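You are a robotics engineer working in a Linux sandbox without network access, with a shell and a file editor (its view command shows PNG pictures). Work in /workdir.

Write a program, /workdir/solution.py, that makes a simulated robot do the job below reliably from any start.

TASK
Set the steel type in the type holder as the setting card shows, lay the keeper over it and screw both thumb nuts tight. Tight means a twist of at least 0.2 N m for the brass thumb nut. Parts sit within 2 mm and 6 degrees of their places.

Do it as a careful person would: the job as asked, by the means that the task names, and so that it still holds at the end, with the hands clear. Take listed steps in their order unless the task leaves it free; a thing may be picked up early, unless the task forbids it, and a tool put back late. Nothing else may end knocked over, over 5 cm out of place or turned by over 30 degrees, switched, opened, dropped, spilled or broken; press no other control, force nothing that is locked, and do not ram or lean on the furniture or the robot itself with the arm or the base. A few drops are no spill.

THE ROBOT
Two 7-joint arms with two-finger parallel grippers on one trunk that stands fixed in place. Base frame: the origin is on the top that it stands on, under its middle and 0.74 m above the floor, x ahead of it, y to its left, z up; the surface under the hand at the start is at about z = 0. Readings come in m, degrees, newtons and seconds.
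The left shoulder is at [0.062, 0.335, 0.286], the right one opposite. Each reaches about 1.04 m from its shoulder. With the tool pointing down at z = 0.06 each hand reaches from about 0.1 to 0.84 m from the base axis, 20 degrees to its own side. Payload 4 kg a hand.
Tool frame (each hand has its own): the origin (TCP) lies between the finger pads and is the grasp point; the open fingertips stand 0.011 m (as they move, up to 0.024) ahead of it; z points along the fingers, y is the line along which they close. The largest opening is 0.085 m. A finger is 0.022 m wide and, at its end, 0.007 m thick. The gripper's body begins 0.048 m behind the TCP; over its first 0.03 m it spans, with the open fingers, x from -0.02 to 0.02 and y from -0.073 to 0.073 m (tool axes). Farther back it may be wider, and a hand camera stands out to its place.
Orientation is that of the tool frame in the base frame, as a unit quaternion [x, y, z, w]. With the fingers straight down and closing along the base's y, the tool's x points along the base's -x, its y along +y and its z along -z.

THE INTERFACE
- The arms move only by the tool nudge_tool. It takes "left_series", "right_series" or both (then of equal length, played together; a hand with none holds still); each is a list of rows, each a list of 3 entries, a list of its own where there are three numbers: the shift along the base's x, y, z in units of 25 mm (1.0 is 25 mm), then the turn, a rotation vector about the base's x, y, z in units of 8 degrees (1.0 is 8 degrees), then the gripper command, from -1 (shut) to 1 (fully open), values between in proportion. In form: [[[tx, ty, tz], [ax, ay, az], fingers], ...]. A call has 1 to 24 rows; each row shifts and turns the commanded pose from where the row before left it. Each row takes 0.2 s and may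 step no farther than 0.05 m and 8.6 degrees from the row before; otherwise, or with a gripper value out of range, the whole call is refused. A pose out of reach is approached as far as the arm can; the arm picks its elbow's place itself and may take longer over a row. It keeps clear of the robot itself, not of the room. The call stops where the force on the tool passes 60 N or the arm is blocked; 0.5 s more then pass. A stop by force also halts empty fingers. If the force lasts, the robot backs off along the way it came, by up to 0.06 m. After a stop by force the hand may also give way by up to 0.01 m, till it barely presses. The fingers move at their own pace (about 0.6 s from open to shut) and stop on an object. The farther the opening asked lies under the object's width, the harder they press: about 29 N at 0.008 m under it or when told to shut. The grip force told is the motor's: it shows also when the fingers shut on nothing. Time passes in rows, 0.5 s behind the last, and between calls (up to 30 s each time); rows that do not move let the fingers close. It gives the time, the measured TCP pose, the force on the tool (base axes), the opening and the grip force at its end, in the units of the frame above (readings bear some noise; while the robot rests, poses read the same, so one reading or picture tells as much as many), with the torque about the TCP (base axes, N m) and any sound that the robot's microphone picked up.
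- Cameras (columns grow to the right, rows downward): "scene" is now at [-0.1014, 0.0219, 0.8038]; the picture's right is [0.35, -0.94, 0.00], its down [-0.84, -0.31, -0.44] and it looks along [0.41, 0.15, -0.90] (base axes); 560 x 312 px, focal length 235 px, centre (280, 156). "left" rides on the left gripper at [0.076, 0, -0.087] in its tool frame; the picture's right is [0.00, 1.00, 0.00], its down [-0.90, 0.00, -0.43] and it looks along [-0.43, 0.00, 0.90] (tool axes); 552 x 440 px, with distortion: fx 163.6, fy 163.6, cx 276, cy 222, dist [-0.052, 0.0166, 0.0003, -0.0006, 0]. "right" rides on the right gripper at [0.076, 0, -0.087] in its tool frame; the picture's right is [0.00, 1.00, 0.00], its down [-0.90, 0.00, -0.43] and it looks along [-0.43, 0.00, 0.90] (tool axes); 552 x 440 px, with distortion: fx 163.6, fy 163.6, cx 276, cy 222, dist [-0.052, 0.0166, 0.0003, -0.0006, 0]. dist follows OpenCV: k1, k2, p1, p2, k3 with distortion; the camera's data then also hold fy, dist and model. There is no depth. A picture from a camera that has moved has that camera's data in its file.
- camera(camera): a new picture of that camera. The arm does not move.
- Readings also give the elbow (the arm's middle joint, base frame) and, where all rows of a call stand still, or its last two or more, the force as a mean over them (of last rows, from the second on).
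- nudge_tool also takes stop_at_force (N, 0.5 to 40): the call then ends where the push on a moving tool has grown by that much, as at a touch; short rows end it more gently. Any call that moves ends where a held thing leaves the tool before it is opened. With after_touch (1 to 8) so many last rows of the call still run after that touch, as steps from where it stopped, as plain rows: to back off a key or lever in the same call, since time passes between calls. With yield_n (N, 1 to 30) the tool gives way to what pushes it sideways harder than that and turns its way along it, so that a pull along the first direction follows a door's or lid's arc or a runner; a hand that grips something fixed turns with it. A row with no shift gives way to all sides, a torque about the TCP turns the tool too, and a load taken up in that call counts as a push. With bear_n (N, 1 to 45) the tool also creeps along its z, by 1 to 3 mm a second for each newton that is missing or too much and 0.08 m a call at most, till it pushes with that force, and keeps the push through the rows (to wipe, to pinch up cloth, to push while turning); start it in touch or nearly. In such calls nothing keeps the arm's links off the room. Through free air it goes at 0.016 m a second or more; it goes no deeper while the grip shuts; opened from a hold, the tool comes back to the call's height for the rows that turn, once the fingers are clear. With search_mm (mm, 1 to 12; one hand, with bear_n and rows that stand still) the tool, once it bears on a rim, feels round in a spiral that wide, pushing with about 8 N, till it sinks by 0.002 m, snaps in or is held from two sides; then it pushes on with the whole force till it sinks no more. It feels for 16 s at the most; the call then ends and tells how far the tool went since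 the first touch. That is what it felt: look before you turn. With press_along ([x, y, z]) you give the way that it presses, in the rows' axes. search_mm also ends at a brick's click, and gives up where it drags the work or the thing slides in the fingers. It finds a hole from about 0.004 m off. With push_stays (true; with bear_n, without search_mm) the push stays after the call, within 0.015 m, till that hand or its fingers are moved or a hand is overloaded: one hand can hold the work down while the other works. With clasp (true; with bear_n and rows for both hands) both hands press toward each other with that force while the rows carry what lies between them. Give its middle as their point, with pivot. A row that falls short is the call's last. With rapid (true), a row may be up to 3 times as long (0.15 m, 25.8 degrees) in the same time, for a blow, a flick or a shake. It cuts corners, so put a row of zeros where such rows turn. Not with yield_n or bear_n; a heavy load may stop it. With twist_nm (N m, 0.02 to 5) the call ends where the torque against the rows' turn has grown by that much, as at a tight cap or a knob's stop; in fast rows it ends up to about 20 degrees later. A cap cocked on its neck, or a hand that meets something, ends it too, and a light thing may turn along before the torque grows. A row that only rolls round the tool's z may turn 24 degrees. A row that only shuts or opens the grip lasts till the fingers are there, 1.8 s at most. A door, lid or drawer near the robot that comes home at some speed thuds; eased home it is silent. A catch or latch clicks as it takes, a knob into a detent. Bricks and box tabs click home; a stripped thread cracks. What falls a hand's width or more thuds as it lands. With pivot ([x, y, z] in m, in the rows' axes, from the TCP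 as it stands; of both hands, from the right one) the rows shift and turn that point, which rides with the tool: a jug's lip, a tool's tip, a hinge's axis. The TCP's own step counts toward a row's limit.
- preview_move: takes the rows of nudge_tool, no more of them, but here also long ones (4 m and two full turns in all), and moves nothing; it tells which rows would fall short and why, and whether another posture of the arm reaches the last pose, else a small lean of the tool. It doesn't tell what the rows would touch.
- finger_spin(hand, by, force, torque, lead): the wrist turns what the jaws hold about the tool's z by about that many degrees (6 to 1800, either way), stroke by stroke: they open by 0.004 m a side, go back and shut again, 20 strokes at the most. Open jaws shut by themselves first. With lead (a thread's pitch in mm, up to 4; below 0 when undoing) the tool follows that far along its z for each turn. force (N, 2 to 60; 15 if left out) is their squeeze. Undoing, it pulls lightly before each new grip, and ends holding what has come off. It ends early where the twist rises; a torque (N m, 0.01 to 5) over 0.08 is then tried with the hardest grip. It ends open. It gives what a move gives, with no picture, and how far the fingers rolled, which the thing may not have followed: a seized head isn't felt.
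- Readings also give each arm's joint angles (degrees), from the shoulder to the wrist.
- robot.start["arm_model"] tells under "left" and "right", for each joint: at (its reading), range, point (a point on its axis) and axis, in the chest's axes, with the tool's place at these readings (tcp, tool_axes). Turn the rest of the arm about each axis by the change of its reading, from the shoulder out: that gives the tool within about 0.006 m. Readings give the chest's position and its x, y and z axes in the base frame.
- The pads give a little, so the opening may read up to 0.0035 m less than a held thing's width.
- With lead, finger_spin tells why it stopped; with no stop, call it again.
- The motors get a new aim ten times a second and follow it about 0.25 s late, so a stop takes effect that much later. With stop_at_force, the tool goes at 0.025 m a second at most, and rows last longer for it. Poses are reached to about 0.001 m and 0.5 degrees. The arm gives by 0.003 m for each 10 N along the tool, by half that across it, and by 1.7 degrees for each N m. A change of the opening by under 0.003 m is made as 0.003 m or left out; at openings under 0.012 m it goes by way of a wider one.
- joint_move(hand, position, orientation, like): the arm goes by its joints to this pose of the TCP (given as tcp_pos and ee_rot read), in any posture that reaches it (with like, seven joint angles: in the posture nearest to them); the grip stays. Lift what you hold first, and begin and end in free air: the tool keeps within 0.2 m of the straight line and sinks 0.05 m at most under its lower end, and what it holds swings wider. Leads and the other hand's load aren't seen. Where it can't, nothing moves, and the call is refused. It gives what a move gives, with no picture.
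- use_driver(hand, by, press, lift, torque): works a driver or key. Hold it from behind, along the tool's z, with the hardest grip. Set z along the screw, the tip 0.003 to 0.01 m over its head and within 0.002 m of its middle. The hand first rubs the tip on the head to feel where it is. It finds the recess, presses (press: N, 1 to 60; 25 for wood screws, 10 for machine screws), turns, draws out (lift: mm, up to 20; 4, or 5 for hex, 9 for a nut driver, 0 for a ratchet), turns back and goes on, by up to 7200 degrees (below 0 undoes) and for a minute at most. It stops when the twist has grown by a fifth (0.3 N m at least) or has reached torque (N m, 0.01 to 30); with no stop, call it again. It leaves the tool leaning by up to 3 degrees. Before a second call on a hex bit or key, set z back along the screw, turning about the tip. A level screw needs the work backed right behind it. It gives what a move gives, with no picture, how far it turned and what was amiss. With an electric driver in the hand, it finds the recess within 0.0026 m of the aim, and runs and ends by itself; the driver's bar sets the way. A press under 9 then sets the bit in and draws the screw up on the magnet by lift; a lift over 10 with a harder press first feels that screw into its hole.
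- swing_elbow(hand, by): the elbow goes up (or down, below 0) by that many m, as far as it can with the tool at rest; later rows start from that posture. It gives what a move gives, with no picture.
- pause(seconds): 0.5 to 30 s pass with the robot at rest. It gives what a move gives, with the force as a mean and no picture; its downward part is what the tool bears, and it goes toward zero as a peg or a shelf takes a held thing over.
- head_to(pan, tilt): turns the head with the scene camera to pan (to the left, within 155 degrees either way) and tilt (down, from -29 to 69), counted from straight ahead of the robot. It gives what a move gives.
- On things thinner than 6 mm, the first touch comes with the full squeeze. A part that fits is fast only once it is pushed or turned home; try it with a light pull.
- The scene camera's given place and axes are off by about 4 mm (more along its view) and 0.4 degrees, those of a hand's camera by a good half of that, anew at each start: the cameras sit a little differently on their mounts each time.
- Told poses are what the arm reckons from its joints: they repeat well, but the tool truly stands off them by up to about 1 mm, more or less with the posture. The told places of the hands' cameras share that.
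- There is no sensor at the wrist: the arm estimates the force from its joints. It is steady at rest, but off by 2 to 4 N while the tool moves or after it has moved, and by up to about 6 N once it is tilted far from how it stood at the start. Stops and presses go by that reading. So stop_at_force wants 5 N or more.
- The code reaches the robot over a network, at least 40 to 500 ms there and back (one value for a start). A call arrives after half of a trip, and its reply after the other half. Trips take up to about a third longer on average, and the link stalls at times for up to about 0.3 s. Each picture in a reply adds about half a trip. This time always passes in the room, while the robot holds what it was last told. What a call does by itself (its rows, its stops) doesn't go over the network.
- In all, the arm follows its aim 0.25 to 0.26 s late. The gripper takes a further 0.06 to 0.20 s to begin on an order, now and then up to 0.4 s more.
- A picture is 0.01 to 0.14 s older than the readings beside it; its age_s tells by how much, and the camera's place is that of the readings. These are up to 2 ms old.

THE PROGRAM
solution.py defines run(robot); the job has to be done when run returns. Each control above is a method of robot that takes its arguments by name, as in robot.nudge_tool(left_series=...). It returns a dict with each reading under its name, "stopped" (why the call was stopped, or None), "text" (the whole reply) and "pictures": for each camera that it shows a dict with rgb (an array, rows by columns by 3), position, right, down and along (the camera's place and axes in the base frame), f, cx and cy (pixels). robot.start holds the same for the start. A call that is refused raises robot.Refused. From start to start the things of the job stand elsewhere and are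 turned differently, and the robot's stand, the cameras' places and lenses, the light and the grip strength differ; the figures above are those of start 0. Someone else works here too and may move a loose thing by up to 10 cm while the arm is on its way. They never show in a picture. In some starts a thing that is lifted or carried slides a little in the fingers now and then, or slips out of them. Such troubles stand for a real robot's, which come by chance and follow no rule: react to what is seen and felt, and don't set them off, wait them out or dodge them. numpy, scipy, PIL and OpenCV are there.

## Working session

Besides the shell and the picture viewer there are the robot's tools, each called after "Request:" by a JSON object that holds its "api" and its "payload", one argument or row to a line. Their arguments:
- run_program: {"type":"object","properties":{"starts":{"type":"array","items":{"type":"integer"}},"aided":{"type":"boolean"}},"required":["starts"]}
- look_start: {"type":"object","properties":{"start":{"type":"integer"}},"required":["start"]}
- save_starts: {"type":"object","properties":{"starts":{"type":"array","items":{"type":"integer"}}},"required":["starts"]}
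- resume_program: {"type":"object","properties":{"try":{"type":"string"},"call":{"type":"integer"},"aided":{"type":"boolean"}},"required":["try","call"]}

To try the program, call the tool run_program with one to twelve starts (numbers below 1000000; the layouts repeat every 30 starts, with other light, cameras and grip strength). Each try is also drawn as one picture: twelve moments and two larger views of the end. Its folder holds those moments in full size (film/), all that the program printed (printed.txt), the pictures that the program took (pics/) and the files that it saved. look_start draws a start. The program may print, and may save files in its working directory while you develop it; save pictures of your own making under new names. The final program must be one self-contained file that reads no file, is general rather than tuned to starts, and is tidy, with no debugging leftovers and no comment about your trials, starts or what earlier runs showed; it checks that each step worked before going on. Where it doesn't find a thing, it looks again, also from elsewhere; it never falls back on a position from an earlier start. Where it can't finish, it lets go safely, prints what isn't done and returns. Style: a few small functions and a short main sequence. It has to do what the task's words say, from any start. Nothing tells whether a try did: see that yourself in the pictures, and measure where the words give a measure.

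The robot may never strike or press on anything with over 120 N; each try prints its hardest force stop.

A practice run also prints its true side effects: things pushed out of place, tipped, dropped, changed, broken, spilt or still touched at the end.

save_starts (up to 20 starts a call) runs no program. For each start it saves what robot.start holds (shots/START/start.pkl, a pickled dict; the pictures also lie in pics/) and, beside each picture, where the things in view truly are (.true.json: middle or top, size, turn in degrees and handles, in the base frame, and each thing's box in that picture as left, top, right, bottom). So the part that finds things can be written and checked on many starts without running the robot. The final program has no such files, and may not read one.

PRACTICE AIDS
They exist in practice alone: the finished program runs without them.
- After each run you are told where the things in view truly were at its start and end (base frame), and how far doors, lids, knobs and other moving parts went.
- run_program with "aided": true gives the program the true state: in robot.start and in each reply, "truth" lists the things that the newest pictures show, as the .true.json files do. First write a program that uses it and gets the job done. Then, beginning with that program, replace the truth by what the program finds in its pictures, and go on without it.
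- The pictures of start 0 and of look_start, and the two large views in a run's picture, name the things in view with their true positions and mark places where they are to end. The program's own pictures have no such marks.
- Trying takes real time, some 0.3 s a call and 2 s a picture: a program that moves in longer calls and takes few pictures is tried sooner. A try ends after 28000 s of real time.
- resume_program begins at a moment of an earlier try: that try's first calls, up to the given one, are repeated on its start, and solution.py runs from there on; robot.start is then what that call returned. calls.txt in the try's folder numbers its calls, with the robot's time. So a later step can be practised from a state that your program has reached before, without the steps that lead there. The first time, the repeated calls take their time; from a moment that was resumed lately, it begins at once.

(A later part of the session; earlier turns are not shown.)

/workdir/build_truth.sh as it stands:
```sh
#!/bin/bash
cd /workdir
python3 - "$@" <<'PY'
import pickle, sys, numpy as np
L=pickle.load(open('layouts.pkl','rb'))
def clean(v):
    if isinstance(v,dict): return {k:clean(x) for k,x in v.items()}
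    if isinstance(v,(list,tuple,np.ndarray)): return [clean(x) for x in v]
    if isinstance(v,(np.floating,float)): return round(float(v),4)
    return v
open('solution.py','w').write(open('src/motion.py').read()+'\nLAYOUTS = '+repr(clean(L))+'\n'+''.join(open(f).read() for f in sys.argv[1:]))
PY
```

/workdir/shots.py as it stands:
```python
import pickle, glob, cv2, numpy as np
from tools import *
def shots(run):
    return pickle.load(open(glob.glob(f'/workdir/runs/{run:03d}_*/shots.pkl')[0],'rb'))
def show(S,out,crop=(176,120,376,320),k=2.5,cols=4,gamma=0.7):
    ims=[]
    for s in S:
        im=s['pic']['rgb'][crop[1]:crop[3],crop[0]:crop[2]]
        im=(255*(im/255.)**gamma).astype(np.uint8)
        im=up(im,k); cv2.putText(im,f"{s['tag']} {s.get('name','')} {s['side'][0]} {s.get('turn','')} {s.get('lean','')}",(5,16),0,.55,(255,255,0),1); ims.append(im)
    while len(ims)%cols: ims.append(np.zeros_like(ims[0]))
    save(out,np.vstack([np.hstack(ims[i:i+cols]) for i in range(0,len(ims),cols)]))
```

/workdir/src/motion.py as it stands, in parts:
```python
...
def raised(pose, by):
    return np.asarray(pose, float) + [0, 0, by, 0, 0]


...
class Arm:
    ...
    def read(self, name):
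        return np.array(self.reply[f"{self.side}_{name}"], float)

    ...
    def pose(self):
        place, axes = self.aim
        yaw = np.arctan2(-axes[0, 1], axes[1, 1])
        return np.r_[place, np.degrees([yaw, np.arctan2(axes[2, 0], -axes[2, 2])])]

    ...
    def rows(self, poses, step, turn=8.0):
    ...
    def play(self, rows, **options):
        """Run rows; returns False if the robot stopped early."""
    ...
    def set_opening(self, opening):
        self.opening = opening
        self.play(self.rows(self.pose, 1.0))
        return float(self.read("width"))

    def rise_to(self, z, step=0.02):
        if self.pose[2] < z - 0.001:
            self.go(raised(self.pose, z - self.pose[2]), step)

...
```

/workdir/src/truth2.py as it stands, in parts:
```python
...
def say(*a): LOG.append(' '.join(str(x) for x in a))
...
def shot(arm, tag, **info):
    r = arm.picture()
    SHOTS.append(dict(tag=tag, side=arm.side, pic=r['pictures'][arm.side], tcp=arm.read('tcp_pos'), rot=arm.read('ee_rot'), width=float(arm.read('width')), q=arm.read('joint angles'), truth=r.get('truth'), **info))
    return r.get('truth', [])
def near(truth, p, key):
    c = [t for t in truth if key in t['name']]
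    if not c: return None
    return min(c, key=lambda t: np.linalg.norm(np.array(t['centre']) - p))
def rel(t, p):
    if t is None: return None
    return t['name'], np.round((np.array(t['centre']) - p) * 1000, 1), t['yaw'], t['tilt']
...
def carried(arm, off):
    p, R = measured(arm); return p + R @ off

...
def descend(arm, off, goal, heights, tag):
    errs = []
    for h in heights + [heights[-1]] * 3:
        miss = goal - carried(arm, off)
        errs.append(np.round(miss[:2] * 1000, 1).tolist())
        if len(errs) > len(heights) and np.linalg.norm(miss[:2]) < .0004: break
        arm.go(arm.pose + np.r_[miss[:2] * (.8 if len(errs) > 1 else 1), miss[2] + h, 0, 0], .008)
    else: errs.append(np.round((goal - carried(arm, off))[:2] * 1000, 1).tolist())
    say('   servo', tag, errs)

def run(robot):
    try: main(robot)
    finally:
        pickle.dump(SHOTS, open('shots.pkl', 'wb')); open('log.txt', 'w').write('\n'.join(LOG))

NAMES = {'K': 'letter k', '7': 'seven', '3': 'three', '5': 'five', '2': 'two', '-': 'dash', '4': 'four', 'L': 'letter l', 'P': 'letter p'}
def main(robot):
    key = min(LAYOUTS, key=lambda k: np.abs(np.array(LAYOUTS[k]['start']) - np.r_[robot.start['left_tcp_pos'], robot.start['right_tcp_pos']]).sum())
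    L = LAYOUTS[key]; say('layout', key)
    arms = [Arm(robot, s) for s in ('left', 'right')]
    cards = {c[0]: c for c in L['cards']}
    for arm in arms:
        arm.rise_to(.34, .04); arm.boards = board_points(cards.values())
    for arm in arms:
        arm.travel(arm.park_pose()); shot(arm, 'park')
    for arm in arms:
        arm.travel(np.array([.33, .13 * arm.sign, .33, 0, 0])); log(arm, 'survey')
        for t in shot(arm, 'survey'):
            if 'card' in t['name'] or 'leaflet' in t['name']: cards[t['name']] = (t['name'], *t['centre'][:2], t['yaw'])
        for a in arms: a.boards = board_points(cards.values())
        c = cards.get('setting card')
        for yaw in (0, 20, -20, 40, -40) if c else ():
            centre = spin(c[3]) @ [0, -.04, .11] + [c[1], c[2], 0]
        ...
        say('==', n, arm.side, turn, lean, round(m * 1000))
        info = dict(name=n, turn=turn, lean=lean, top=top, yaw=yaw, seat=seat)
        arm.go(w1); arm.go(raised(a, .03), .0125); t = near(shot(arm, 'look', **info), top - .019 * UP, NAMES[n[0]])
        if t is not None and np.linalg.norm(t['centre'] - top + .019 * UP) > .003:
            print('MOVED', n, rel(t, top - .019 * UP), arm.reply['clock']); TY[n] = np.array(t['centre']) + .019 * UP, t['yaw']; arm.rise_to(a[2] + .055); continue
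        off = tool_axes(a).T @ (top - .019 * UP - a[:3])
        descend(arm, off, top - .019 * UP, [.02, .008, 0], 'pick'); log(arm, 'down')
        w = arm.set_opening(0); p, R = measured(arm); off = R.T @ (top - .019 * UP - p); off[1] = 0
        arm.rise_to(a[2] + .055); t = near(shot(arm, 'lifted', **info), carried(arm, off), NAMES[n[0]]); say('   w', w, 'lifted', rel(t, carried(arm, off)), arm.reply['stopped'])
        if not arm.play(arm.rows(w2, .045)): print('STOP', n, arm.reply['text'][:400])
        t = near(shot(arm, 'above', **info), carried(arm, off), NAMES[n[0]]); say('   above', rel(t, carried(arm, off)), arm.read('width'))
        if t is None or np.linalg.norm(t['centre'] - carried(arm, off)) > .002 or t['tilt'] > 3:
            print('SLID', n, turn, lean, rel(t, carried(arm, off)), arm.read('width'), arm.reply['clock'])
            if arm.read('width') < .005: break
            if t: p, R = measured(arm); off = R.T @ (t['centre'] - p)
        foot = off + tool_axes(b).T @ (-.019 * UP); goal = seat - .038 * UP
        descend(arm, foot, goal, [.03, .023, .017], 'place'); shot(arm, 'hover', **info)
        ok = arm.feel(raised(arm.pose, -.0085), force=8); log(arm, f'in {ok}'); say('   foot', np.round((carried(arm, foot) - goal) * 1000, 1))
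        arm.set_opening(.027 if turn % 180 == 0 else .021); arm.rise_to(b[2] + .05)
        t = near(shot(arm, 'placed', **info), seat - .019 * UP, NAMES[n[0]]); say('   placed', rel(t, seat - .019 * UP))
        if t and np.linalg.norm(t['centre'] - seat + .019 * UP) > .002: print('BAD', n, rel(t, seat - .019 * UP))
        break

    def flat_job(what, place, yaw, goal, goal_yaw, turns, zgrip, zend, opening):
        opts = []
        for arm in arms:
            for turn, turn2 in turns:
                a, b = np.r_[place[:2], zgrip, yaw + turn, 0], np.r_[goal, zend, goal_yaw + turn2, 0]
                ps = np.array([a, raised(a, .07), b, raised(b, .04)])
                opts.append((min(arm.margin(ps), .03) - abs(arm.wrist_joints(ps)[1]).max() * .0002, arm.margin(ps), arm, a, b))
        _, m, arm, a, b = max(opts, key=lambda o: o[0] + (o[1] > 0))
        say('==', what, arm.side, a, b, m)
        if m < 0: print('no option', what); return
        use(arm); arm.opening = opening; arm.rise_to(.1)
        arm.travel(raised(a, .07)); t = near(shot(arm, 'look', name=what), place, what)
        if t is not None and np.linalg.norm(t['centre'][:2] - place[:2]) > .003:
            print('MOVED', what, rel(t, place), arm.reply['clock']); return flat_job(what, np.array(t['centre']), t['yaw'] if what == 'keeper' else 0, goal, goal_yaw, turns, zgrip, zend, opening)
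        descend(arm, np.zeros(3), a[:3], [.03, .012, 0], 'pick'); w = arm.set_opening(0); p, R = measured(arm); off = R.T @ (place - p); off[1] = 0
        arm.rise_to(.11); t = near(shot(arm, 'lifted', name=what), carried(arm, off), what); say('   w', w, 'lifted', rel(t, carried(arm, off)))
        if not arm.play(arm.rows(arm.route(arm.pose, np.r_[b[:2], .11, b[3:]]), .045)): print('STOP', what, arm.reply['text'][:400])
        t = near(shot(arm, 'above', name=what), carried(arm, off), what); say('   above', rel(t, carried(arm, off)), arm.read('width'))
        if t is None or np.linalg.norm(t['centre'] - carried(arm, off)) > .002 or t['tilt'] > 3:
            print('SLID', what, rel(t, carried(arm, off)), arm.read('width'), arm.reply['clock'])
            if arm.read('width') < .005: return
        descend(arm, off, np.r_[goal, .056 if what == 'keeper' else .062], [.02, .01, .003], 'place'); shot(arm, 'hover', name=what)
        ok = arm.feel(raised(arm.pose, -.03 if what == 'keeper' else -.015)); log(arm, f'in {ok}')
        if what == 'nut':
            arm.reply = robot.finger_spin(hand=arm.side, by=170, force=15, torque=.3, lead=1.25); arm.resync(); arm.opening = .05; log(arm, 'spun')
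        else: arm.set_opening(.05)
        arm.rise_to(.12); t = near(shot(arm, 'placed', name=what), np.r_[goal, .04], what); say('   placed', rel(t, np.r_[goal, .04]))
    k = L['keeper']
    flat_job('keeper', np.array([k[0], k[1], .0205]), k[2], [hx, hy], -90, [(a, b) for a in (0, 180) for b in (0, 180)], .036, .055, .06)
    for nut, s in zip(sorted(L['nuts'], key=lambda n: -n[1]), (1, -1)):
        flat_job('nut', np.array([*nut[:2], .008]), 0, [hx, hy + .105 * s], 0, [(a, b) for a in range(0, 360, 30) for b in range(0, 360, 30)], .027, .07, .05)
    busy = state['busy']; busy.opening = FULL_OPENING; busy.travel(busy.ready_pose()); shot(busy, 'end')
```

Request:
{"api": "resume_program", "payload": {
  "try": "runs/009_start6",
  "call": 55,
  "aided": true
}}

```text
start 6: the program ran to its end; ended at 119 s after 4 calls; force stops 0; side effects: none; picture: runs/010_start6/film.png
truly, at the start (base frame, m): figure seven type middle [0.185, 0.428, 0.025], turned -113.0 degrees; dash type middle [0.16, 0.369, 0.025], turned -113.0 degrees; letter k type middle [0.147, 0.34, 0.025], turned -113.0 degrees; figure two type middle [0.234, 0.39, 0.025], turned -113.0 degrees; letter p type middle [0.209, 0.331, 0.025], turned -113.0 degrees; figure three type middle [0.077, -0.108, 0.025], turned -86.0 degrees; figure five type middle [0.08, -0.14, 0.025], turned -86.0 degrees; letter l type middle [0.082, -0.172, 0.025], turned -86.0 degrees; figure seven type middle [0.136, -0.088, 0.025], turned -86.0 degrees; figure four type middle [0.141, -0.152, 0.025], turned -86.0 degrees; type keeper middle [0.324, 0.15, 0.02], turned -111.0 degrees; brass thumb nut middle [0.321, 0.334, 0.008], turned -88.0 degrees; brass thumb nut middle [0.372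, -0.009, 0.008], turned -58.0 degrees; keeper rest middle [0.324, 0.15, 0.009], turned -111.0 degrees; setting card middle [0.518, 0.302, 0.133], turned -93.0 degrees; type holder middle [0.195, 0.13, 0.027], turned -90.0 degrees
truly, at the end (base frame, m): figure seven type middle [0.185, 0.428, 0.025], turned -113.0 degrees; figure three type middle [0.077, -0.108, 0.025], turned -86.0 degrees; figure five type middle [0.195, 0.154, 0.027], turned -90.0 degrees; letter l type middle [0.082, -0.172, 0.025], turned -86.0 degrees; figure seven type middle [0.139, -0.08, 0.028], turned -82.0 degrees; figure four type middle [0.141, -0.152, 0.025], turned -86.0 degrees; type keeper middle [0.324, 0.15, 0.02], turned -111.0 degrees; brass thumb nut middle [0.321, 0.334, 0.008], turned -88.0 degrees; brass thumb nut middle [0.372, -0.009, 0.008], turned -58.0 degrees; letter f type middle [0.138, -0.12, 0.025], turned -86.0 degrees; letter r type middle [0.075, -0.076, 0.025], turned -86.0 degrees; type block middle [0.108, -0.122, 0.008], turned -86.0 degrees; type holder middle [0.195, 0.13, 0.027], turned -90.0 degrees; keeper rest middle [0.324, 0.15, 0.009], turned -111.0 degrees; outer plate middle [0.162, -0.807, 0.02], turned -90.0 degrees; push-on clip middle [0.217, -0.807, 0.019], turned -90.0 degrees
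clock: 115.0
left_tcp_pos: [0.1367, -0.0875, 0.1043]
left_ee_rot: [0.732, -0.681, 0.0, -0.001]
left_ft_force: [-0.9, 2.1, 1.1]
left_ft_torque: [-0.26, -0.32, -0.07]
left_width: 0.0
left_finger_force: 30.1
left_joint angles: [52.6, 37.6, -40.3, 106.3, 32.1, 48.1, -23.3]
left_elbow: [0.219, 0.1329, 0.6221]
right_tcp_pos: [0.0047, -0.6445, 0.3296]
right_ee_rot: [-0.643, 0.766, 0.001, 0.001]
right_ft_force: [-0.8, -1.3, 1.6]
right_ft_torque: [0.17, -0.09, -0.08]
right_width: 0.0853
right_finger_force: 0.2
right_joint angles: [-16.7, 1.2, 86.8, 102.3, -1.2, 77.8, 3.7]
right_elbow: [0.071, -0.3452, 0.706]
left joints allow a turn about the tool's z of: [230.0, -220.0]
chest position: [-0.0, -0.0, 0.2858]
chest axes: [[1.0, 0.0, 0.0], [0.0, 1.0, 0.0], [0.0, 0.0, 1.0]]
head pan, tilt: [-1.9, 68.8]
stopped in row 3 (left hand): the held thing left the tool; the commanded pose is now the measured one
[{'name': 'figure seven type', 'centre': [0.185, 0.428, 0.025], 'size': [0.012, 0.017, 0.038], 'yaw': -113.0, 'tilt': 0, 'foot_top_z': [0.006, 0.044]}, {'name': 'figure seven type', 'centre': [0.139, -0.08, 0.028], 'size': [0.012, 0.017, 0.038], 'yaw': -82.0, 'tilt': 33, 'foot_top_z': [0.007, 0.049]}]
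```

```bash
cd /workdir && python3 - <<'EOF'
import sys; sys.path.insert(0,'/workdir')
from shots import *
S=shots(10)
show(S,'/workdir/tmp/a.png',crop=(196,130,356,290),k=4,cols=2)
EOF
```

```text
(no output)
```

View /workdir/tmp/a.png

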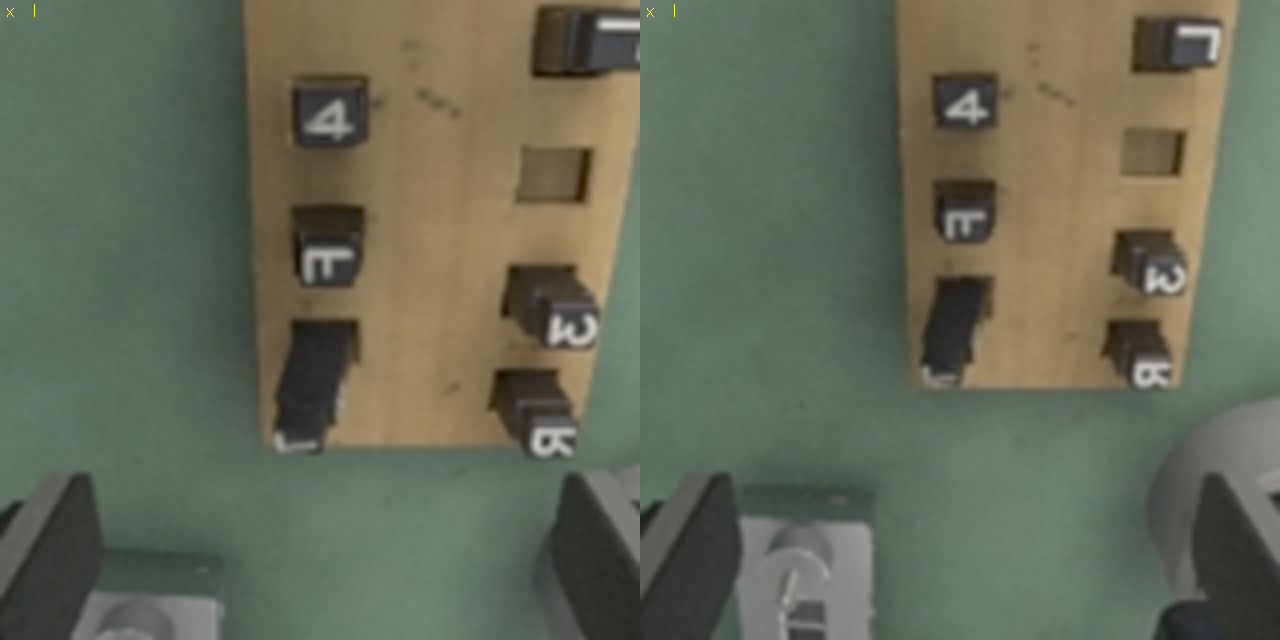

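```bash
cd /workdir && python3 - <<'EOF'
s=open('src/truth2.py').read()
s=s.replace("""        arm.rise_to(a[2] + .055); t = near(shot(arm, 'lifted', **info), carried(arm, off), NAMES[n[0]]); say('   w', w, 'lifted', rel(t, carried(arm, off)), arm.reply['stopped'])
        if not arm.play(arm.rows(w2, .045)): print('STOP', n, arm.reply['text'][:400])
""","""        if not arm.play(arm.rows(raised(arm.pose, .055), .02)): fallen(arm, n, NAMES[n[0]], 'lift', top); break
        t = near(shot(arm, 'lifted', **info), carried(arm, off), NAMES[n[0]]); say('   w', w, 'lifted', rel(t, carried(arm, off)), arm.reply['stopped'])
        if not arm.play(arm.rows(w2, .045)): fallen(arm, n, NAMES[n[0]], 'carry', top); break
""")
s=s.replace("""        arm.rise_to(.11); t = near(""","""        if not arm.play(arm.rows(raised(arm.pose, .11 - arm.pose[2]), .02)): return fallen(arm, what, what, 'lift', place)
        t = near(""")
s=s.replace("""print('STOP', what, arm.reply['text'][:400])""","""return fallen(arm, what, what, 'carry', place)""")
s=s.replace("""def run(robot):""","""def fallen(arm, n, key, when, top):
    print('FELL', n, when, arm.reply['clock'], arm.pose, (arm.reply['stopped'] or '')[:50], 'from', top, {k: v for k, v in arm.reply.items() if 'sound' in k})
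    arm.set_opening(.085); arm.rise_to(.11)
    t = near(shot(arm, 'fallen', name=n), arm.pose[:3] * [1, 1, 0], key); print('   ', t)

def run(robot):""")
s=s.replace("""    for nut, s in zip(sorted(L['nuts'], key=lambda n: -n[1]), (1, -1)):""","""    for nut, s in zip(sorted(L['nuts'], key=lambda n: -n[1]), (-1, 1)):""")
s=s.replace("(.8 if len(errs) > 1 else 1)","(.5 if len(errs) > 1 else .8)").replace("np.linalg.norm(miss[:2]) < .0004","np.linalg.norm(miss[:2]) < .0005")
s=s.replace("; shot(arm, 'hover', **info)","").replace("shot(arm, 'park')","pass")
open('src/truth2.py','w').write(s)
EOF
./build_truth.sh src/truth2.py && python3 -c "import solution"
```

```text
(no output)
```

Request:
{"api": "run_program", "payload": {
  "starts": [6,7,8,10,11,12,13,14,15,16],
  "aided": true
}}

```text
start 6: the program ran to its end; ended at 509 s after 303 calls; force stops 0; side effects: none; picture: runs/011_start6/film.png
truly, at the start (base frame, m): figure seven type middle [0.185, 0.428, 0.025], turned -113.0 degrees; dash type middle [0.16, 0.369, 0.025], turned -113.0 degrees; letter k type middle [0.147, 0.34, 0.025], turned -113.0 degrees; figure two type middle [0.234, 0.39, 0.025], turned -113.0 degrees; letter p type middle [0.209, 0.331, 0.025], turned -113.0 degrees; figure three type middle [0.077, -0.108, 0.025], turned -86.0 degrees; figure five type middle [0.08, -0.14, 0.025], turned -86.0 degrees; letter l type middle [0.082, -0.172, 0.025], turned -86.0 degrees; figure seven type middle [0.136, -0.088, 0.025], turned -86.0 degrees; figure four type middle [0.141, -0.152, 0.025], turned -86.0 degrees; type keeper middle [0.324, 0.15, 0.02], turned -111.0 degrees; brass thumb nut middle [0.321, 0.334, 0.008], turned -88.0 degrees; brass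 thumb nut middle [0.372, -0.009, 0.008], turned -58.0 degrees; keeper rest middle [0.324, 0.15, 0.009], turned -111.0 degrees; setting card middle [0.518, 0.302, 0.133], turned -93.0 degrees; type holder middle [0.195, 0.13, 0.027], turned -90.0 degrees
truly, at the end (base frame, m): figure seven type middle [0.195, 0.186, 0.027], turned -90.0 degrees; dash type middle [0.195, 0.122, 0.027], turned -90.0 degrees; letter k type middle [0.195, 0.202, 0.027], turned -90.0 degrees; figure two type middle [0.195, 0.138, 0.027], turned -90.0 degrees; letter p type middle [0.195, 0.058, 0.027], turned -90.0 degrees; figure three type middle [0.195, 0.17, 0.027], turned -90.0 degrees; figure five type middle [0.195, 0.154, 0.027], turned -90.0 degrees; letter l type middle [0.195, 0.074, 0.027], turned -90.0 degrees; figure seven type middle [0.195, 0.106, 0.027], turned -90.0 degrees; figure four type middle [0.195, 0.09, 0.027], turned -90.0 degrees; type keeper middle [0.195, 0.13, 0.039], turned -90.0 degrees; brass thumb nut middle [0.195, 0.024, 0.056], turned 42.0 degrees; brass thumb nut middle [0.195, 0.236, 0.056], turned 165.0 degrees; letter f type middle [0.138, -0.12, 0.025], turned -86.0 degrees; type block middle [0.108, -0.122, 0.008], turned -86.0 degrees; letter r type middle [0.075, -0.076, 0.025], turned -86.0 degrees
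SLID 4 180 0 ('figure four type', array([-0.2,  0.1, -2. ]), -90.0, 0) 0.0168 142.5

start 7: the program ran to its end; ended at 392 s after 291 calls; force stops 0; side effects: none; picture: runs/011_start7/film.png
truly, at the start (base frame, m): dash type middle [0.196, 0.402, 0.025], turned -87.0 degrees; letter k type middle [0.198, 0.37, 0.025], turned -87.0 degrees; figure two type middle [0.254, 0.452, 0.025], turned -87.0 degrees; letter p type middle [0.257, 0.388, 0.025], turned -87.0 degrees; figure three type middle [0.18, -0.123, 0.025], turned -73.0 degrees; figure five type middle [0.189, -0.153, 0.025], turned -73.0 degrees; letter l type middle [0.199, -0.184, 0.025], turned -73.0 degrees; figure seven type middle [0.232, -0.089, 0.025], turned -73.0 degrees; figure four type middle [0.251, -0.15, 0.025], turned -73.0 degrees; type keeper middle [0.359, 0.116, 0.02], turned -80.0 degrees; brass thumb nut middle [0.303, 0.291, 0.008], turned -78.0 degrees; brass thumb nut middle [0.322, -0.093, 0.008], turned -57.0 degrees; type holder leaflet middle [0.514, -0.093, 0.133], turned -90.0 degrees; setting card middle [0.526, 0.346, 0.133], turned -89.0 degrees; letter f type middle [0.242, -0.12, 0.025], turned -73.0 degrees; keeper rest middle [0.359, 0.116, 0.009], turned -80.0 degrees
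truly, at the end (base frame, m): figure seven type middle [0.245, 0.186, 0.027], turned -90.0 degrees; dash type middle [0.245, 0.122, 0.027], turned -90.0 degrees; letter k type middle [0.245, 0.202, 0.027], turned -90.0 degrees; figure two type middle [0.245, 0.138, 0.027], turned -90.0 degrees; letter p type middle [0.245, 0.058, 0.027], turned -90.0 degrees; figure three type middle [0.245, 0.17, 0.027], turned -90.0 degrees; figure five type middle [0.245, 0.154, 0.027], turned -90.0 degrees; letter l type middle [0.245, 0.074, 0.027], turned -90.0 degrees; figure seven type middle [0.245, 0.106, 0.027], turned -90.0 degrees; figure four type middle [0.245, 0.09, 0.027], turned -91.0 degrees; type keeper middle [0.245, 0.13, 0.039], turned -90.0 degrees; brass thumb nut middle [0.245, 0.024, 0.057], turned 118.0 degrees; brass thumb nut middle [0.245, 0.236, 0.056], turned 162.0 degrees; letter f type middle [0.241, -0.12, 0.025], turned -73.0 degrees; letter r type middle [0.17, -0.092, 0.025], turned -73.0 degrees; type block middle [0.213, -0.128, 0.008], turned -73.0 degrees
SLID L 180 0 ('letter l type', array([-0. , -2.1,  0.2]), -90.0, 1) 0.0171 149.4

start 8: the program ran to its end; ended at 419 s after 309 calls; force stops 0; side effects: none; picture: runs/011_start8/film.png
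truly, at the start (base frame, m): figure seven type middle [0.219, 0.48, 0.025], turned -124.0 degrees; dash type middle [0.183, 0.427, 0.025], turned -124.0 degrees; letter k type middle [0.165, 0.4, 0.025], turned -124.0 degrees; figure two type middle [0.26, 0.433, 0.025], turned -124.0 degrees; letter p type middle [0.224, 0.38, 0.025], turned -124.0 degrees; figure three type middle [0.124, -0.095, 0.025], turned -85.0 degrees; figure five type middle [0.127, -0.127, 0.025], turned -85.0 degrees; letter l type middle [0.13, -0.159, 0.025], turned -85.0 degrees; figure seven type middle [0.182, -0.074, 0.025], turned -85.0 degrees; figure four type middle [0.188, -0.138, 0.025], turned -85.0 degrees; type keeper middle [0.344, 0.131, 0.02], turned -88.0 degrees; brass thumb nut middle [0.35, 0.332, 0.008], turned -123.0 degrees; brass thumb nut middle [0.394, -0.032, 0.008], turned -97.0 degrees; setting card middle [0.511, 0.346, 0.133], turned -95.0 degrees; figure one type middle [0.242, 0.406, 0.025], turned -124.0 degrees; keeper rest middle [0.344, 0.131, 0.009], turned -88.0 degrees
truly, at the end (base frame, m): figure seven type middle [0.245, 0.186, 0.027], turned -90.0 degrees; dash type middle [0.246, 0.122, 0.027], turned -90.0 degrees; letter k type middle [0.245, 0.202, 0.027], turned -90.0 degrees; figure two type middle [0.246, 0.138, 0.027], turned -90.0 degrees; letter p type middle [0.245, 0.058, 0.027], turned -90.0 degrees; figure three type middle [0.245, 0.17, 0.027], turned -90.0 degrees; figure five type middle [0.245, 0.154, 0.027], turned -90.0 degrees; letter l type middle [0.245, 0.074, 0.027], turned -90.0 degrees; figure seven type middle [0.246, 0.106, 0.027], turned -90.0 degrees; figure four type middle [0.246, 0.09, 0.027],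 turned -90.0 degrees; type keeper middle [0.246, 0.13, 0.039], turned -90.0 degrees; brass thumb nut middle [0.246, 0.024, 0.057], turned 7.0 degrees; brass thumb nut middle [0.245, 0.236, 0.056], turned 93.0 degrees; letter f type middle [0.185, -0.106, 0.025], turned -85.0 degrees; type block middle [0.156, -0.108, 0.008], turned -85.0 degrees; letter r type middle [0.121, -0.063, 0.025], turned -85.0 degrees

start 10: the program ran to its end; ended at 395 s after 295 calls; force stops 0; side effects: none; picture: runs/011_start10/film.png
truly, at the start (base frame, m): figure seven type middle [0.198, 0.467, 0.025], turned -80.0 degrees; dash type middle [0.209, 0.404, 0.025], turned -80.0 degrees; letter k type middle [0.214, 0.372, 0.025], turned -80.0 degrees; figure two type middle [0.26, 0.462, 0.025], turned -80.0 degrees; letter p type middle [0.271, 0.399, 0.025], turned -80.0 degrees; figure three type middle [0.214, -0.113, 0.025], turned -109.0 degrees; figure five type middle [0.204, -0.143, 0.025], turned -109.0 degrees; letter l type middle [0.193, -0.173, 0.025], turned -109.0 degrees; figure seven type middle [0.276, -0.117, 0.025], turned -109.0 degrees; figure four type middle [0.255, -0.178, 0.025], turned -109.0 degrees; type keeper middle [0.338, 0.142, 0.02], turned -99.0 degrees; brass thumb nut middle [0.363, 0.311, 0.008], turned -78.0 degrees; brass thumb nut middle [0.422, -0.002, 0.008], turned -95.0 degrees; setting card middle [0.516, 0.36, 0.133], turned -93.0 degrees; type holder leaflet middle [0.582, -0.105, 0.133], turned -84.0 degrees; letter r type middle [0.225, -0.083, 0.025], turned -109.0 degrees
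truly, at the end (base frame, m): figure seven type middle [0.245, 0.186, 0.027], turned -90.0 degrees; dash type middle [0.245, 0.122, 0.027], turned -90.0 degrees; letter k type middle [0.245, 0.202, 0.027], turned -90.0 degrees; figure two type middle [0.245, 0.138, 0.027], turned -90.0 degrees; letter p type middle [0.245, 0.058, 0.027], turned -90.0 degrees; figure three type middle [0.245, 0.17, 0.027], turned -90.0 degrees; figure five type middle [0.245, 0.154, 0.027], turned -90.0 degrees; letter l type middle [0.245, 0.074, 0.027], turned -90.0 degrees; figure seven type middle [0.245, 0.106, 0.027], turned -90.0 degrees; figure four type middle [0.245, 0.09, 0.027], turned -90.0 degrees; type keeper middle [0.245, 0.13, 0.039], turned -90.0 degrees; brass thumb nut middle [0.245, 0.024, 0.056], turned 112.0 degrees; brass thumb nut middle [0.245, 0.236, 0.056], turned 94.0 degrees; letter r type middle [0.225, -0.083, 0.025], turned -109.0 degrees; letter f type middle [0.266, -0.148, 0.025], turned -109.0 degrees; type block middle [0.237, -0.138, 0.008], turned -109.0 degrees
SLID K 0 4 ('letter k type', array([-0.1, -1.2, -1.8]), -90.0, 0) 0.0166 189.1

start 11: the program ran to its end; ended at 371 s after 276 calls; force stops 0; side effects: none; picture: runs/011_start11/film.png
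truly, at the start (base frame, m): figure seven type middle [0.216, 0.573, 0.025], turned -106.0 degrees; dash type middle [0.198, 0.512, 0.025], turned -106.0 degrees; letter k type middle [0.189, 0.481, 0.025], turned -106.0 degrees; figure two type middle [0.269, 0.541, 0.025], turned -106.0 degrees; letter p type middle [0.251, 0.48, 0.025], turned -106.0 degrees; figure three type middle [0.187, -0.005, 0.025], turned -108.0 degrees; figure five type middle [0.177, -0.035, 0.025], turned -108.0 degrees; letter l type middle [0.167, -0.066, 0.025], turned -108.0 degrees; figure seven type middle [0.249, -0.008, 0.025], turned -108.0 degrees; figure four type middle [0.229, -0.069, 0.025], turned -108.0 degrees; type keeper middle [0.328, 0.216, 0.02], turned -80.0 degrees; brass thumb nut middle [0.289, 0.388, 0.008], turned -56.0 degrees; brass thumb nut middle [0.325, 0.03, 0.008], turned -107.0 degrees; setting card middle [0.527, 0.351, 0.133], turned -92.0 degrees; type holder leaflet middle [0.527, -0.122, 0.133], turned -96.0 degrees; figure one type middle [0.26, 0.51, 0.025], turned -106.0 degrees
truly, at the end (base frame, m): figure seven type middle [0.245, 0.286, 0.027], turned -90.0 degrees; dash type middle [0.245, 0.222, 0.027], turned -90.0 degrees; figure two type middle [0.245, 0.238, 0.027], turned -90.0 degrees; letter p type middle [0.245, 0.158, 0.027], turned -90.0 degrees; letter l type middle [0.245, 0.174, 0.027], turned -90.0 degrees; figure seven type middle [0.245, 0.206, 0.027], turned -90.0 degrees; figure four type middle [0.245, 0.19, 0.027], turned -90.0 degrees; type keeper middle [0.245, 0.23, 0.039], turned -90.0 degrees; brass thumb nut middle [0.289, 0.388, 0.008], turned -56.0 degrees; brass thumb nut middle [0.245, 0.336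, 0.056], turned 84.0 degrees; letter f type middle [0.239, -0.039, 0.025], turned -108.0 degrees; type block middle [0.211, -0.03, 0.008], turned -108.0 degrees; letter r type middle [0.197, 0.025, 0.025], turned -108.0 degrees; type holder leaflet middle [0.527, -0.122, 0.133], turned -96.0 degrees; keeper rest middle [0.328, 0.216, 0.009], turned -80.0 degrees; type holder middle [0.245, 0.23, 0.027], turned -90.0 degrees
no option nut

start 12: the program ran to its end; ended at 391 s after 302 calls; force stops 0; side effects: none; picture: runs/011_start12/film.png
truly, at the start (base frame, m): figure seven type middle [0.176, 0.42, 0.025], turned -55.0 degrees; dash type middle [0.212, 0.367, 0.025], turned -55.0 degrees; letter k type middle [0.231, 0.341, 0.025], turned -55.0 degrees; figure two type middle [0.234, 0.441, 0.025], turned -55.0 degrees; letter p type middle [0.271, 0.388, 0.025], turned -55.0 degrees; figure three type middle [0.158, -0.122, 0.025], turned -73.0 degrees; figure five type middle [0.167, -0.153, 0.025], turned -73.0 degrees; letter l type middle [0.176, -0.183, 0.025], turned -73.0 degrees; figure seven type middle [0.21, -0.089, 0.025], turned -73.0 degrees; figure four type middle [0.229, -0.151, 0.025], turned -73.0 degrees; type keeper middle [0.395, 0.151, 0.02], turned -103.0 degrees; brass thumb nut middle [0.305, 0.199, 0.008], turned -79.0 degrees; brass thumb nut middle [0.289, -0.115, 0.008], turned -89.0 degrees; setting card middle [0.592, 0.328, 0.133], turned -89.0 degrees; keeper rest middle [0.395, 0.151, 0.009], turned -103.0 degrees; figure one type middle [0.253, 0.415, 0.025], turned -55.0 degrees
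truly, at the end (base frame, m): figure seven type middle [0.24, 0.186, 0.027], turned -89.0 degrees; dash type middle [0.242, 0.122, 0.027], turned -88.0 degrees; letter k type middle [0.24, 0.202, 0.027], turned -89.0 degrees; figure two type middle [0.241, 0.138, 0.027], turned -88.0 degrees; letter p type middle [0.243, 0.058, 0.027], turned -88.0 degrees; figure three type middle [0.241, 0.17, 0.027], turned -88.0 degrees; figure five type middle [0.241, 0.154, 0.027], turned -89.0 degrees; letter l type middle [0.243, 0.074, 0.027], turned -89.0 degrees; figure seven type middle [0.242, 0.106, 0.027], turned -89.0 degrees; figure four type middle [0.243, 0.09, 0.027], turned -88.0 degrees; type keeper middle [0.241, 0.131, 0.039], turned -88.0 degrees; brass thumb nut middle [0.244, 0.024, 0.056], turned 111.0 degrees; brass thumb nut middle [0.249, 0.235, 0.054], turned 112.0 degrees; letter f type middle [0.22, -0.12, 0.025], turned -73.0 degrees; letter r type middle [0.148, -0.091, 0.025], turned -73.0 degrees; type block middle [0.191, -0.128, 0.008], turned -73.0 degrees

start 13: the program crashed; ended at 450 s after 308 calls; force stops 0; side effects: none; picture: runs/011_start13/film.png
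truly, at the start (base frame, m): figure seven type middle [0.252, 0.161, 0.025], turned -89.0 degrees; dash type middle [0.253, 0.097, 0.025], turned -89.0 degrees; letter k type middle [0.253, 0.065, 0.025], turned -89.0 degrees; figure two type middle [0.312, 0.146, 0.025], turned -89.0 degrees; letter p type middle [0.313, 0.082, 0.025], turned -89.0 degrees; figure three type middle [0.241, -0.39, 0.025], turned -92.0 degrees; figure five type middle [0.24, -0.422, 0.025], turned -92.0 degrees; letter l type middle [0.239, -0.454, 0.025], turned -92.0 degrees; figure seven type middle [0.302, -0.377, 0.025], turned -92.0 degrees; figure four type middle [0.3, -0.441, 0.025], turned -92.0 degrees; type keeper middle [0.364, -0.19, 0.02], turned -113.0 degrees; brass thumb nut middle [0.334, -0.031, 0.008], turned -107.0 degrees; brass thumb nut middle [0.363, -0.377, 0.008], turned -98.0 degrees; type holder leaflet middle [0.508, -0.555, 0.133], turned -86.0 degrees; setting card middle [0.56, -0.035, 0.133], turned -90.0 degrees; letter f type middle [0.301, -0.409, 0.025], turned -92.0 degrees
truly, at the end (base frame, m): figure seven type middle [0.245, -0.114, 0.027], turned -90.0 degrees; dash type middle [0.245, -0.178, 0.027], turned -90.0 degrees; letter k type middle [0.245, -0.098, 0.027], turned -90.0 degrees; figure two type middle [0.245, -0.162, 0.027], turned -90.0 degrees; letter p type middle [0.245, -0.242, 0.027], turned -90.0 degrees; figure three type middle [0.245, -0.13, 0.027], turned -90.0 degrees; figure five type middle [0.245, -0.146, 0.027], turned -90.0 degrees; letter l type middle [0.245, -0.226, 0.027], turned -90.0 degrees; figure seven type middle [0.245, -0.194, 0.027], turned -90.0 degrees; figure four type middle [0.245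, -0.21, 0.027], turned -90.0 degrees; type keeper middle [0.245, -0.17, 0.039], turned -90.0 degrees; brass thumb nut middle [0.245, -0.276, 0.056], turned 84.0 degrees; brass thumb nut middle [0.245, -0.064, 0.056], turned -179.0 degrees; type holder middle [0.245, -0.17, 0.027], turned -90.0 degrees; keeper rest middle [0.364, -0.19, 0.009], turned -113.0 degrees; type block middle [0.282, 0.113, 0.008], turned -89.0 degrees
Traceback (most recent call last):
  File "solution.py", line 305, in run
    try: main(robot)
         ~~~~^^^^^^^
  File "solution.py", line 420, in main
    busy = state['busy']; busy.opening = FULL_OPENING; busy.travel(busy.ready_pose()); shot(busy, 'end')
                                                       ~~~~~~~~~~~^^^^^^^^^^^^^^^^^^^
  File "solution.py", line 211, in travel
    raise Trouble(f"no clear way for the {self.side} hand")
<run_path>.Trouble: no clear way for the right hand

start 14: the program ran to its end; ended at 506 s after 316 calls; force stops 0; side effects: none; picture: runs/011_start14/film.png
truly, at the start (base frame, m): figure seven type middle [0.256, 0.44, 0.025], turned -118.0 degrees; dash type middle [0.225, 0.384, 0.025], turned -118.0 degrees; letter k type middle [0.21, 0.356, 0.025], turned -118.0 degrees; figure two type middle [0.301, 0.398, 0.025], turned -118.0 degrees; letter p type middle [0.271, 0.342, 0.025], turned -118.0 degrees; figure three type middle [0.134, -0.115, 0.025], turned -70.0 degrees; figure five type middle [0.145, -0.145, 0.025], turned -70.0 degrees; letter l type middle [0.156, -0.175, 0.025], turned -70.0 degrees; figure seven type middle [0.185, -0.08, 0.025], turned -70.0 degrees; figure four type middle [0.207, -0.14, 0.025], turned -70.0 degrees; type keeper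 middle [0.39, 0.155, 0.02], turned -111.0 degrees; brass thumb nut middle [0.39, 0.341, 0.008], turned -70.0 degrees; brass thumb nut middle [0.363, -0.06, 0.008], turned -85.0 degrees; setting card middle [0.578, 0.329, 0.133], turned -86.0 degrees; keeper rest middle [0.39, 0.155, 0.009], turned -111.0 degrees; type holder middle [0.245, 0.13, 0.027], turned -90.0 degrees
truly, at the end (base frame, m): figure seven type middle [0.245, 0.186, 0.027], turned -89.0 degrees; dash type middle [0.245, 0.122, 0.027], turned -90.0 degrees; letter k type middle [0.245, 0.202, 0.027], turned -90.0 degrees; figure two type middle [0.245, 0.138, 0.027], turned -90.0 degrees; letter p type middle [0.245, 0.058, 0.027], turned -90.0 degrees; figure three type middle [0.245, 0.17, 0.027], turned -90.0 degrees; figure five type middle [0.245, 0.154, 0.027], turned -90.0 degrees; letter l type middle [0.245, 0.074, 0.027], turned -90.0 degrees; figure seven type middle [0.245, 0.106, 0.027], turned -90.0 degrees; figure four type middle [0.245, 0.09, 0.027], turned -90.0 degrees; type keeper middle [0.245, 0.131, 0.039], turned -90.0 degrees; brass thumb nut middle [0.245, 0.024, 0.056], turned 60.0 degrees; brass thumb nut middle [0.245, 0.236, 0.056], turned 106.0 degrees; letter f type middle [0.196, -0.109, 0.025], turned -70.0 degrees; type block middle [0.168, -0.119, 0.008], turned -70.0 degrees; letter r type middle [0.123, -0.084, 0.025], turned -70.0 degrees

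start 15: the program ran to its end; ended at 449 s after 313 calls; force stops 0; side effects: none; picture: runs/011_start15/film.png
truly, at the start (base frame, m): figure seven type middle [0.186, 0.412, 0.025], turned -104.0 degrees; dash type middle [0.171, 0.35, 0.025], turned -104.0 degrees; letter k type middle [0.163, 0.319, 0.025], turned -104.0 degrees; figure two type middle [0.24, 0.382, 0.025], turned -104.0 degrees; letter p type middle [0.225, 0.32, 0.025], turned -104.0 degrees; figure three type middle [0.118, -0.142, 0.025], turned -81.0 degrees; figure five type middle [0.123, -0.174, 0.025], turned -81.0 degrees; letter l type middle [0.128, -0.205, 0.025], turned -81.0 degrees; figure seven type middle [0.174, -0.116, 0.025], turned -81.0 degrees; figure four type middle [0.185, -0.18, 0.025], turned -81.0 degrees; type keeper middle [0.276, 0.125, 0.02], turned -86.0 degrees; brass thumb nut middle [0.325, 0.357, 0.008], turned -116.0 degrees; brass thumb nut middle [0.334, -0.082, 0.008], turned -125.0 degrees; setting card middle [0.486, 0.325, 0.133], turned -86.0 degrees; type holder leaflet middle [0.528, -0.124, 0.133], turned -86.0 degrees; keeper rest middle [0.276, 0.125, 0.009], turned -86.0 degrees
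truly, at the end (base frame, m): figure seven type middle [0.195, 0.186, 0.027], turned -92.0 degrees; dash type middle [0.195, 0.122, 0.027], turned -90.0 degrees; letter k type middle [0.195, 0.202, 0.027], turned -90.0 degrees; figure two type middle [0.195, 0.138, 0.027], turned -90.0 degrees; letter p type middle [0.195, 0.058, 0.027], turned -90.0 degrees; figure three type middle [0.195, 0.17, 0.027], turned -90.0 degrees; figure five type middle [0.195, 0.154, 0.027], turned -90.0 degrees; letter l type middle [0.195, 0.074, 0.027], turned -90.0 degrees; figure seven type middle [0.195, 0.106, 0.027], turned -90.0 degrees; figure four type middle [0.195, 0.09, 0.027], turned -90.0 degrees; type keeper middle [0.195, 0.131, 0.039], turned -90.0 degrees; brass thumb nut middle [0.195, 0.024, 0.057], turned 14.0 degrees; brass thumb nut middle [0.195, 0.236, 0.056], turned 124.0 degrees; letter f type middle [0.18, -0.148, 0.025], turned -81.0 degrees; letter r type middle [0.113, -0.11, 0.025], turned -81.0 degrees; type block middle [0.15, -0.153, 0.008], turned -81.0 degrees

start 16: the program ran to its end; ended at 363 s after 290 calls; force stops 0; side effects: none; picture: runs/011_start16/film.png
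truly, at the start (base frame, m): figure seven type middle [0.214, 0.451, 0.025], turned -60.0 degrees; dash type middle [0.247, 0.395, 0.025], turned -60.0 degrees; letter k type middle [0.263, 0.368, 0.025], turned -60.0 degrees; figure two type middle [0.274, 0.467, 0.025], turned -60.0 degrees; letter p type middle [0.306, 0.412, 0.025], turned -60.0 degrees; figure three type middle [0.148, -0.091, 0.025], turned -115.0 degrees; figure five type middle [0.134, -0.12, 0.025], turned -115.0 degrees; letter l type middle [0.12, -0.149, 0.025], turned -115.0 degrees; figure seven type middle [0.209, -0.102, 0.025], turned -115.0 degrees; figure four type middle [0.182, -0.16, 0.025], turned -115.0 degrees; type keeper middle [0.342, 0.117, 0.02], turned -103.0 degrees; brass thumb nut middle [0.332, 0.279, 0.008], turned -62.0 degrees; brass thumb nut middle [0.319, -0.073, 0.008], turned -108.0 degrees; type holder leaflet middle [0.537, -0.097, 0.133], turned -82.0 degrees; keeper rest middle [0.342, 0.117, 0.009], turned -103.0 degrees; setting card middle [0.509, 0.352, 0.133], turned -90.0 degrees
truly, at the end (base frame, m): figure seven type middle [0.245, 0.186, 0.027], turned -91.0 degrees; dash type middle [0.245, 0.122, 0.027], turned -91.0 degrees; letter k type middle [0.245, 0.202, 0.027], turned -90.0 degrees; figure two type middle [0.245, 0.138, 0.027], turned -90.0 degrees; letter p type middle [0.245, 0.058, 0.027], turned -91.0 degrees; figure three type middle [0.245, 0.17, 0.027], turned -90.0 degrees; figure five type middle [0.245, 0.154, 0.027], turned -90.0 degrees; letter l type middle [0.245, 0.074, 0.027], turned -90.0 degrees; figure seven type middle [0.245, 0.106, 0.027], turned -90.0 degrees; figure four type middle [0.245, 0.09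, 0.027], turned -90.0 degrees; type keeper middle [0.245, 0.13, 0.039], turned -90.0 degrees; brass thumb nut middle [0.245, 0.024, 0.057], turned 129.0 degrees; brass thumb nut middle [0.245, 0.236, 0.056], turned 113.0 degrees; letter f type middle [0.195, -0.131, 0.025], turned -115.0 degrees; letter r type middle [0.161, -0.062, 0.025], turned -115.0 degrees; type block middle [0.168, -0.118, 0.008], turned -115.0 degrees
```

```bash
cd /workdir; python3 - <<'EOF'
import re,glob
for f in sorted(glob.glob('runs/009*/log.txt')+glob.glob('runs/011*/log.txt')):
    t=open(f).read(); out=[]
    for b in t.split('== ')[1:]:
        h=b.split('\n')[0].split()
        m=re.findall(r"(lifted|above) \('.*?', array\(\[(.*?)\]\), (.*?), (\d+)\)",b)
        if len(m)==2:
            v=[[float(x) for x in k[1].split(',')] for k in m]
            out.append(f"{h[0][:2]}{h[1][0]}:{v[0][2]:.1f}/{v[1][2]:.1f}"+(f"t{m[1][3]}" if int(m[1][3])>0 else ''))
    print(f[5:16],' '.join(out), 'false stops',t.count('in False')-3)
EOF
grep -h -A12 "== nut" runs/011_start12/log.txt | cut -c1-200
```

```text
009_start1/ Kl:0.2/0.4 3l:0.6/0.4t1 5l:-0.3/0.0 2l:-0.7/-0.8 -l:0.0/0.3 7bl:0.3/0.4t1 4l:0.1/-0.8 Ll:0.2/0.5 Pl:0.0/0.5 7ar:0.2/0.5t1 kel:-0.5/-0.6 nur:-0.6/0.1 false stops 1
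009_start3/ Kl:-0.3/0.3 7al:0.4/0.2t2 3l:2.3/-0.4 2l:0.4/-0.0 -l:-0.3/0.4 7bl:1.3/0.3 Pl:-0.9/0.6 5r:0.1/-0.2t1 4r:-0.2/0.2t1 Lr:-0.2/-0.1t1 kel:-0.7/-0.5 nur:0.0/0.1 false stops -1
009_start6/ 5l:-0.2/-1.7 false stops -3
011_start10 5l:0.3/0.3 2l:0.4/-0.1t2 4l:-0.1/0.2 Ll:0.5/-0.1 Kr:0.4/-1.8 7ar:0.7/-0.4 3r:-0.3/-0.4 -r:0.1/0.2 7br:0.2/0.1 Pr:-0.2/-0.3 ker:0.2/-0.0 nur:-0.1/0.1 nur:0.2/0.2 false stops 2
011_start11 7al:0.2/0.3 2l:0.1/0.1t1 -l:0.1/-0.2t1 Pl:0.3/0.1t1 Kr:0.9/0.1 3r:-0.0/0.3 5r:-0.4/0.8 7br:0.5/-0.1 4r:0.0/0.1 Lr:0.1/1.1 ker:-0.1/0.1 nur:-0.1/-0.4 false stops 0
011_start12 3l:0.2/0.4t1 5l:-0.3/0.2t1 2l:-0.3/-0.0t1 7bl:-0.4/-0.1 4l:-0.1/0.0 Ll:-0.5/-0.5 Pl:0.6/-0.1 Kr:0.9/0.3 7ar:-0.2/0.0 -r:0.3/0.1 ker:-0.1/-0.6 nur:-0.1/0.1 nur:0.5/0.1 false stops 0
011_start13 Kl:-0.2/0.2 3l:0.1/0.1 5l:0.4/-0.3 2l:0.7/0.2 -l:-0.3/0.2 Ll:2.7/-0.1 Pl:-0.2/0.4 7ar:-0.5/0.6 7br:0.3/0.2 4r:0.2/0.1 kel:-0.0/-1.3 nul:-0.5/-0.3 nur:-0.1/0.1 false stops 0
011_start14 3l:0.2/0.6 5l:0.0/-0.3 2l:0.1/0.4 7bl:0.1/-0.3t2 4l:-0.2/-0.5 Ll:-0.2/-0.1 Kr:0.5/-0.5 7ar:-0.5/0.9 -r:-0.0/-0.7 Pr:-0.5/0.2 ker:-0.7/-0.1 nul:-0.7/0.5 nur:-0.1/0.6 false stops 1
011_start15 3l:-0.3/-0.0 5l:-0.1/-0.7 7bl:0.1/0.0 4l:0.5/0.7 Ll:-0.3/-0.3 Kr:0.4/-0.9t2 7ar:-0.1/0.1 2r:0.6/-0.2 -r:0.5/-0.5t3 Pr:-0.7/-0.9 ker:0.0/-0.3 nul:-0.7/0.1 nur:-0.2/1.2 false stops 2
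011_start16 5l:-0.4/0.0 2l:0.2/0.1 7bl:-0.4/0.0 4l:0.1/0.5 Ll:0.5/-0.4 Pl:0.0/-0.3 Kr:0.0/0.5 7ar:0.4/0.1 3r:0.4/-0.0 -r:0.2/-0.4 ker:-0.4/0.2 nur:0.7/0.1 nur:-0.1/-0.4 false stops 0
011_start6/ 5l:-0.8/0.1 7bl:-0.0/0.1 4l:-0.3/-2.0 Ll:-0.7/-0.5 Kr:-0.2/-0.8t1 7ar:-0.2/-0.7 3r:-0.6/0.3 2r:-0.1/-0.7 -r:0.2/-0.3t1 Pr:0.9/0.2 ker:-0.2/-0.8 nul:-0.1/-0.6 nur:-0.0/-0.4 false stops 2
011_start7/ 3l:0.3/-0.2 5l:0.1/0.4 4l:-1.2/-0.4 Ll:0.3/0.2t1 Kr:0.4/0.2 7ar:0.9/-0.1 2r:1.2/0.2 -r:0.6/-0.5 7br:0.1/0.2 Pr:0.9/-0.2 ker:0.1/-0.5 nur:0.3/-0.6t1 nur:0.0/0.5 false stops 5
011_start8/ 7al:0.2/0.7t1 3l:-0.0/0.1 5l:0.7/0.1 2l:-0.2/0.1 -l:0.0/-0.1 7bl:0.0/0.6 4l:0.1/0.1 Ll:-0.5/-0.2 Kr:-0.1/0.4t2 Pr:-1.1/0.1 ker:-0.1/-1.5 nul:-0.6/-0.1 nur:0.0/-0.6 false stops 0
== nut right [  0.305   0.199   0.027 240.      0.   ] [  0.245   0.025   0.07  240.      0.   ] 0.011999999999999997
   servo pick [[0.4, 0.1], [0.6, 0.5], [0.3, -0.8], [-3.7, 1.2], [-3.5, 1.4], [1.5, -0.6], [0.9, -0.2]]
   w 0.0275 lifted ('brass thumb nut', array([-0.4,  0. , -0.1]), -79.0, 0)
   above ('brass thumb nut', array([-0.4, -0. ,  0.1]), -79.0, 0) 0.0275
   servo place [[0.6, -0.0], [-0.2, -1.0], [-0.0, -0.5], [-0.4, 0.0]]
[344s 328] in False r [   0.2453    0.0243    0.0773 -120.       -0.    ] err [-0.9 -0.6  0. ] F [-0.2  0.4  1.8] w 0.0275 q [ 66  31   6 114  -5  35   2] stopped in row 6 (right hand): the force on t
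[353s 351] spun r [ 0.245   0.0245  0.077  69.7965 -0.1311] err [0. 0. 0.] F [-0.4  1.8  0.2] w 0.0412 q [  92   37   43  115  -37   43 -136] 
   placed ('brass thumb nut', array([-1., -1., 16.]), 111.0, 0)
== nut right [  0.289  -0.115   0.027 210.      0.   ] [  0.245   0.235   0.07  240.      0.   ] 0.009777802325991295
   servo pick [[0.0, -0.4], [0.1, 0.2], [-0.2, -0.4], [-0.2, 0.0]]
   w 0.0275 lifted ('brass thumb nut', array([-0.6,  0.4,  0.5]), -89.0, 0)
   above ('brass thumb nut', array([-0.5, -0.1,  0.1]), -59.0, 0) 0.0275
   servo place [[0.5, -0.1], [-0.6, -0.7], [0.2, 0.1], [-0.4, 0.2]]
[374s 387] in False r [   0.2452    0.2347    0.0802 -120.       -0.    ] err [ 0.3 -0.2  0. ] F [-2.5  0.8  0.3] w 0.0275 q [ 72  50   0  71   0  58 -12] stopped in row 6 (right hand): the force on t
[383s 403] spun r [ 0.2445  0.2346  0.0799 70.2103 -0.4511] err [0. 0. 0.] F [-2.   0.3  0.7] w 0.0412 q [  88   53   34   72  -31   63 -161] 
   placed ('brass thumb nut', array([ 4.,  0., 14.]), 112.0, 57)
```

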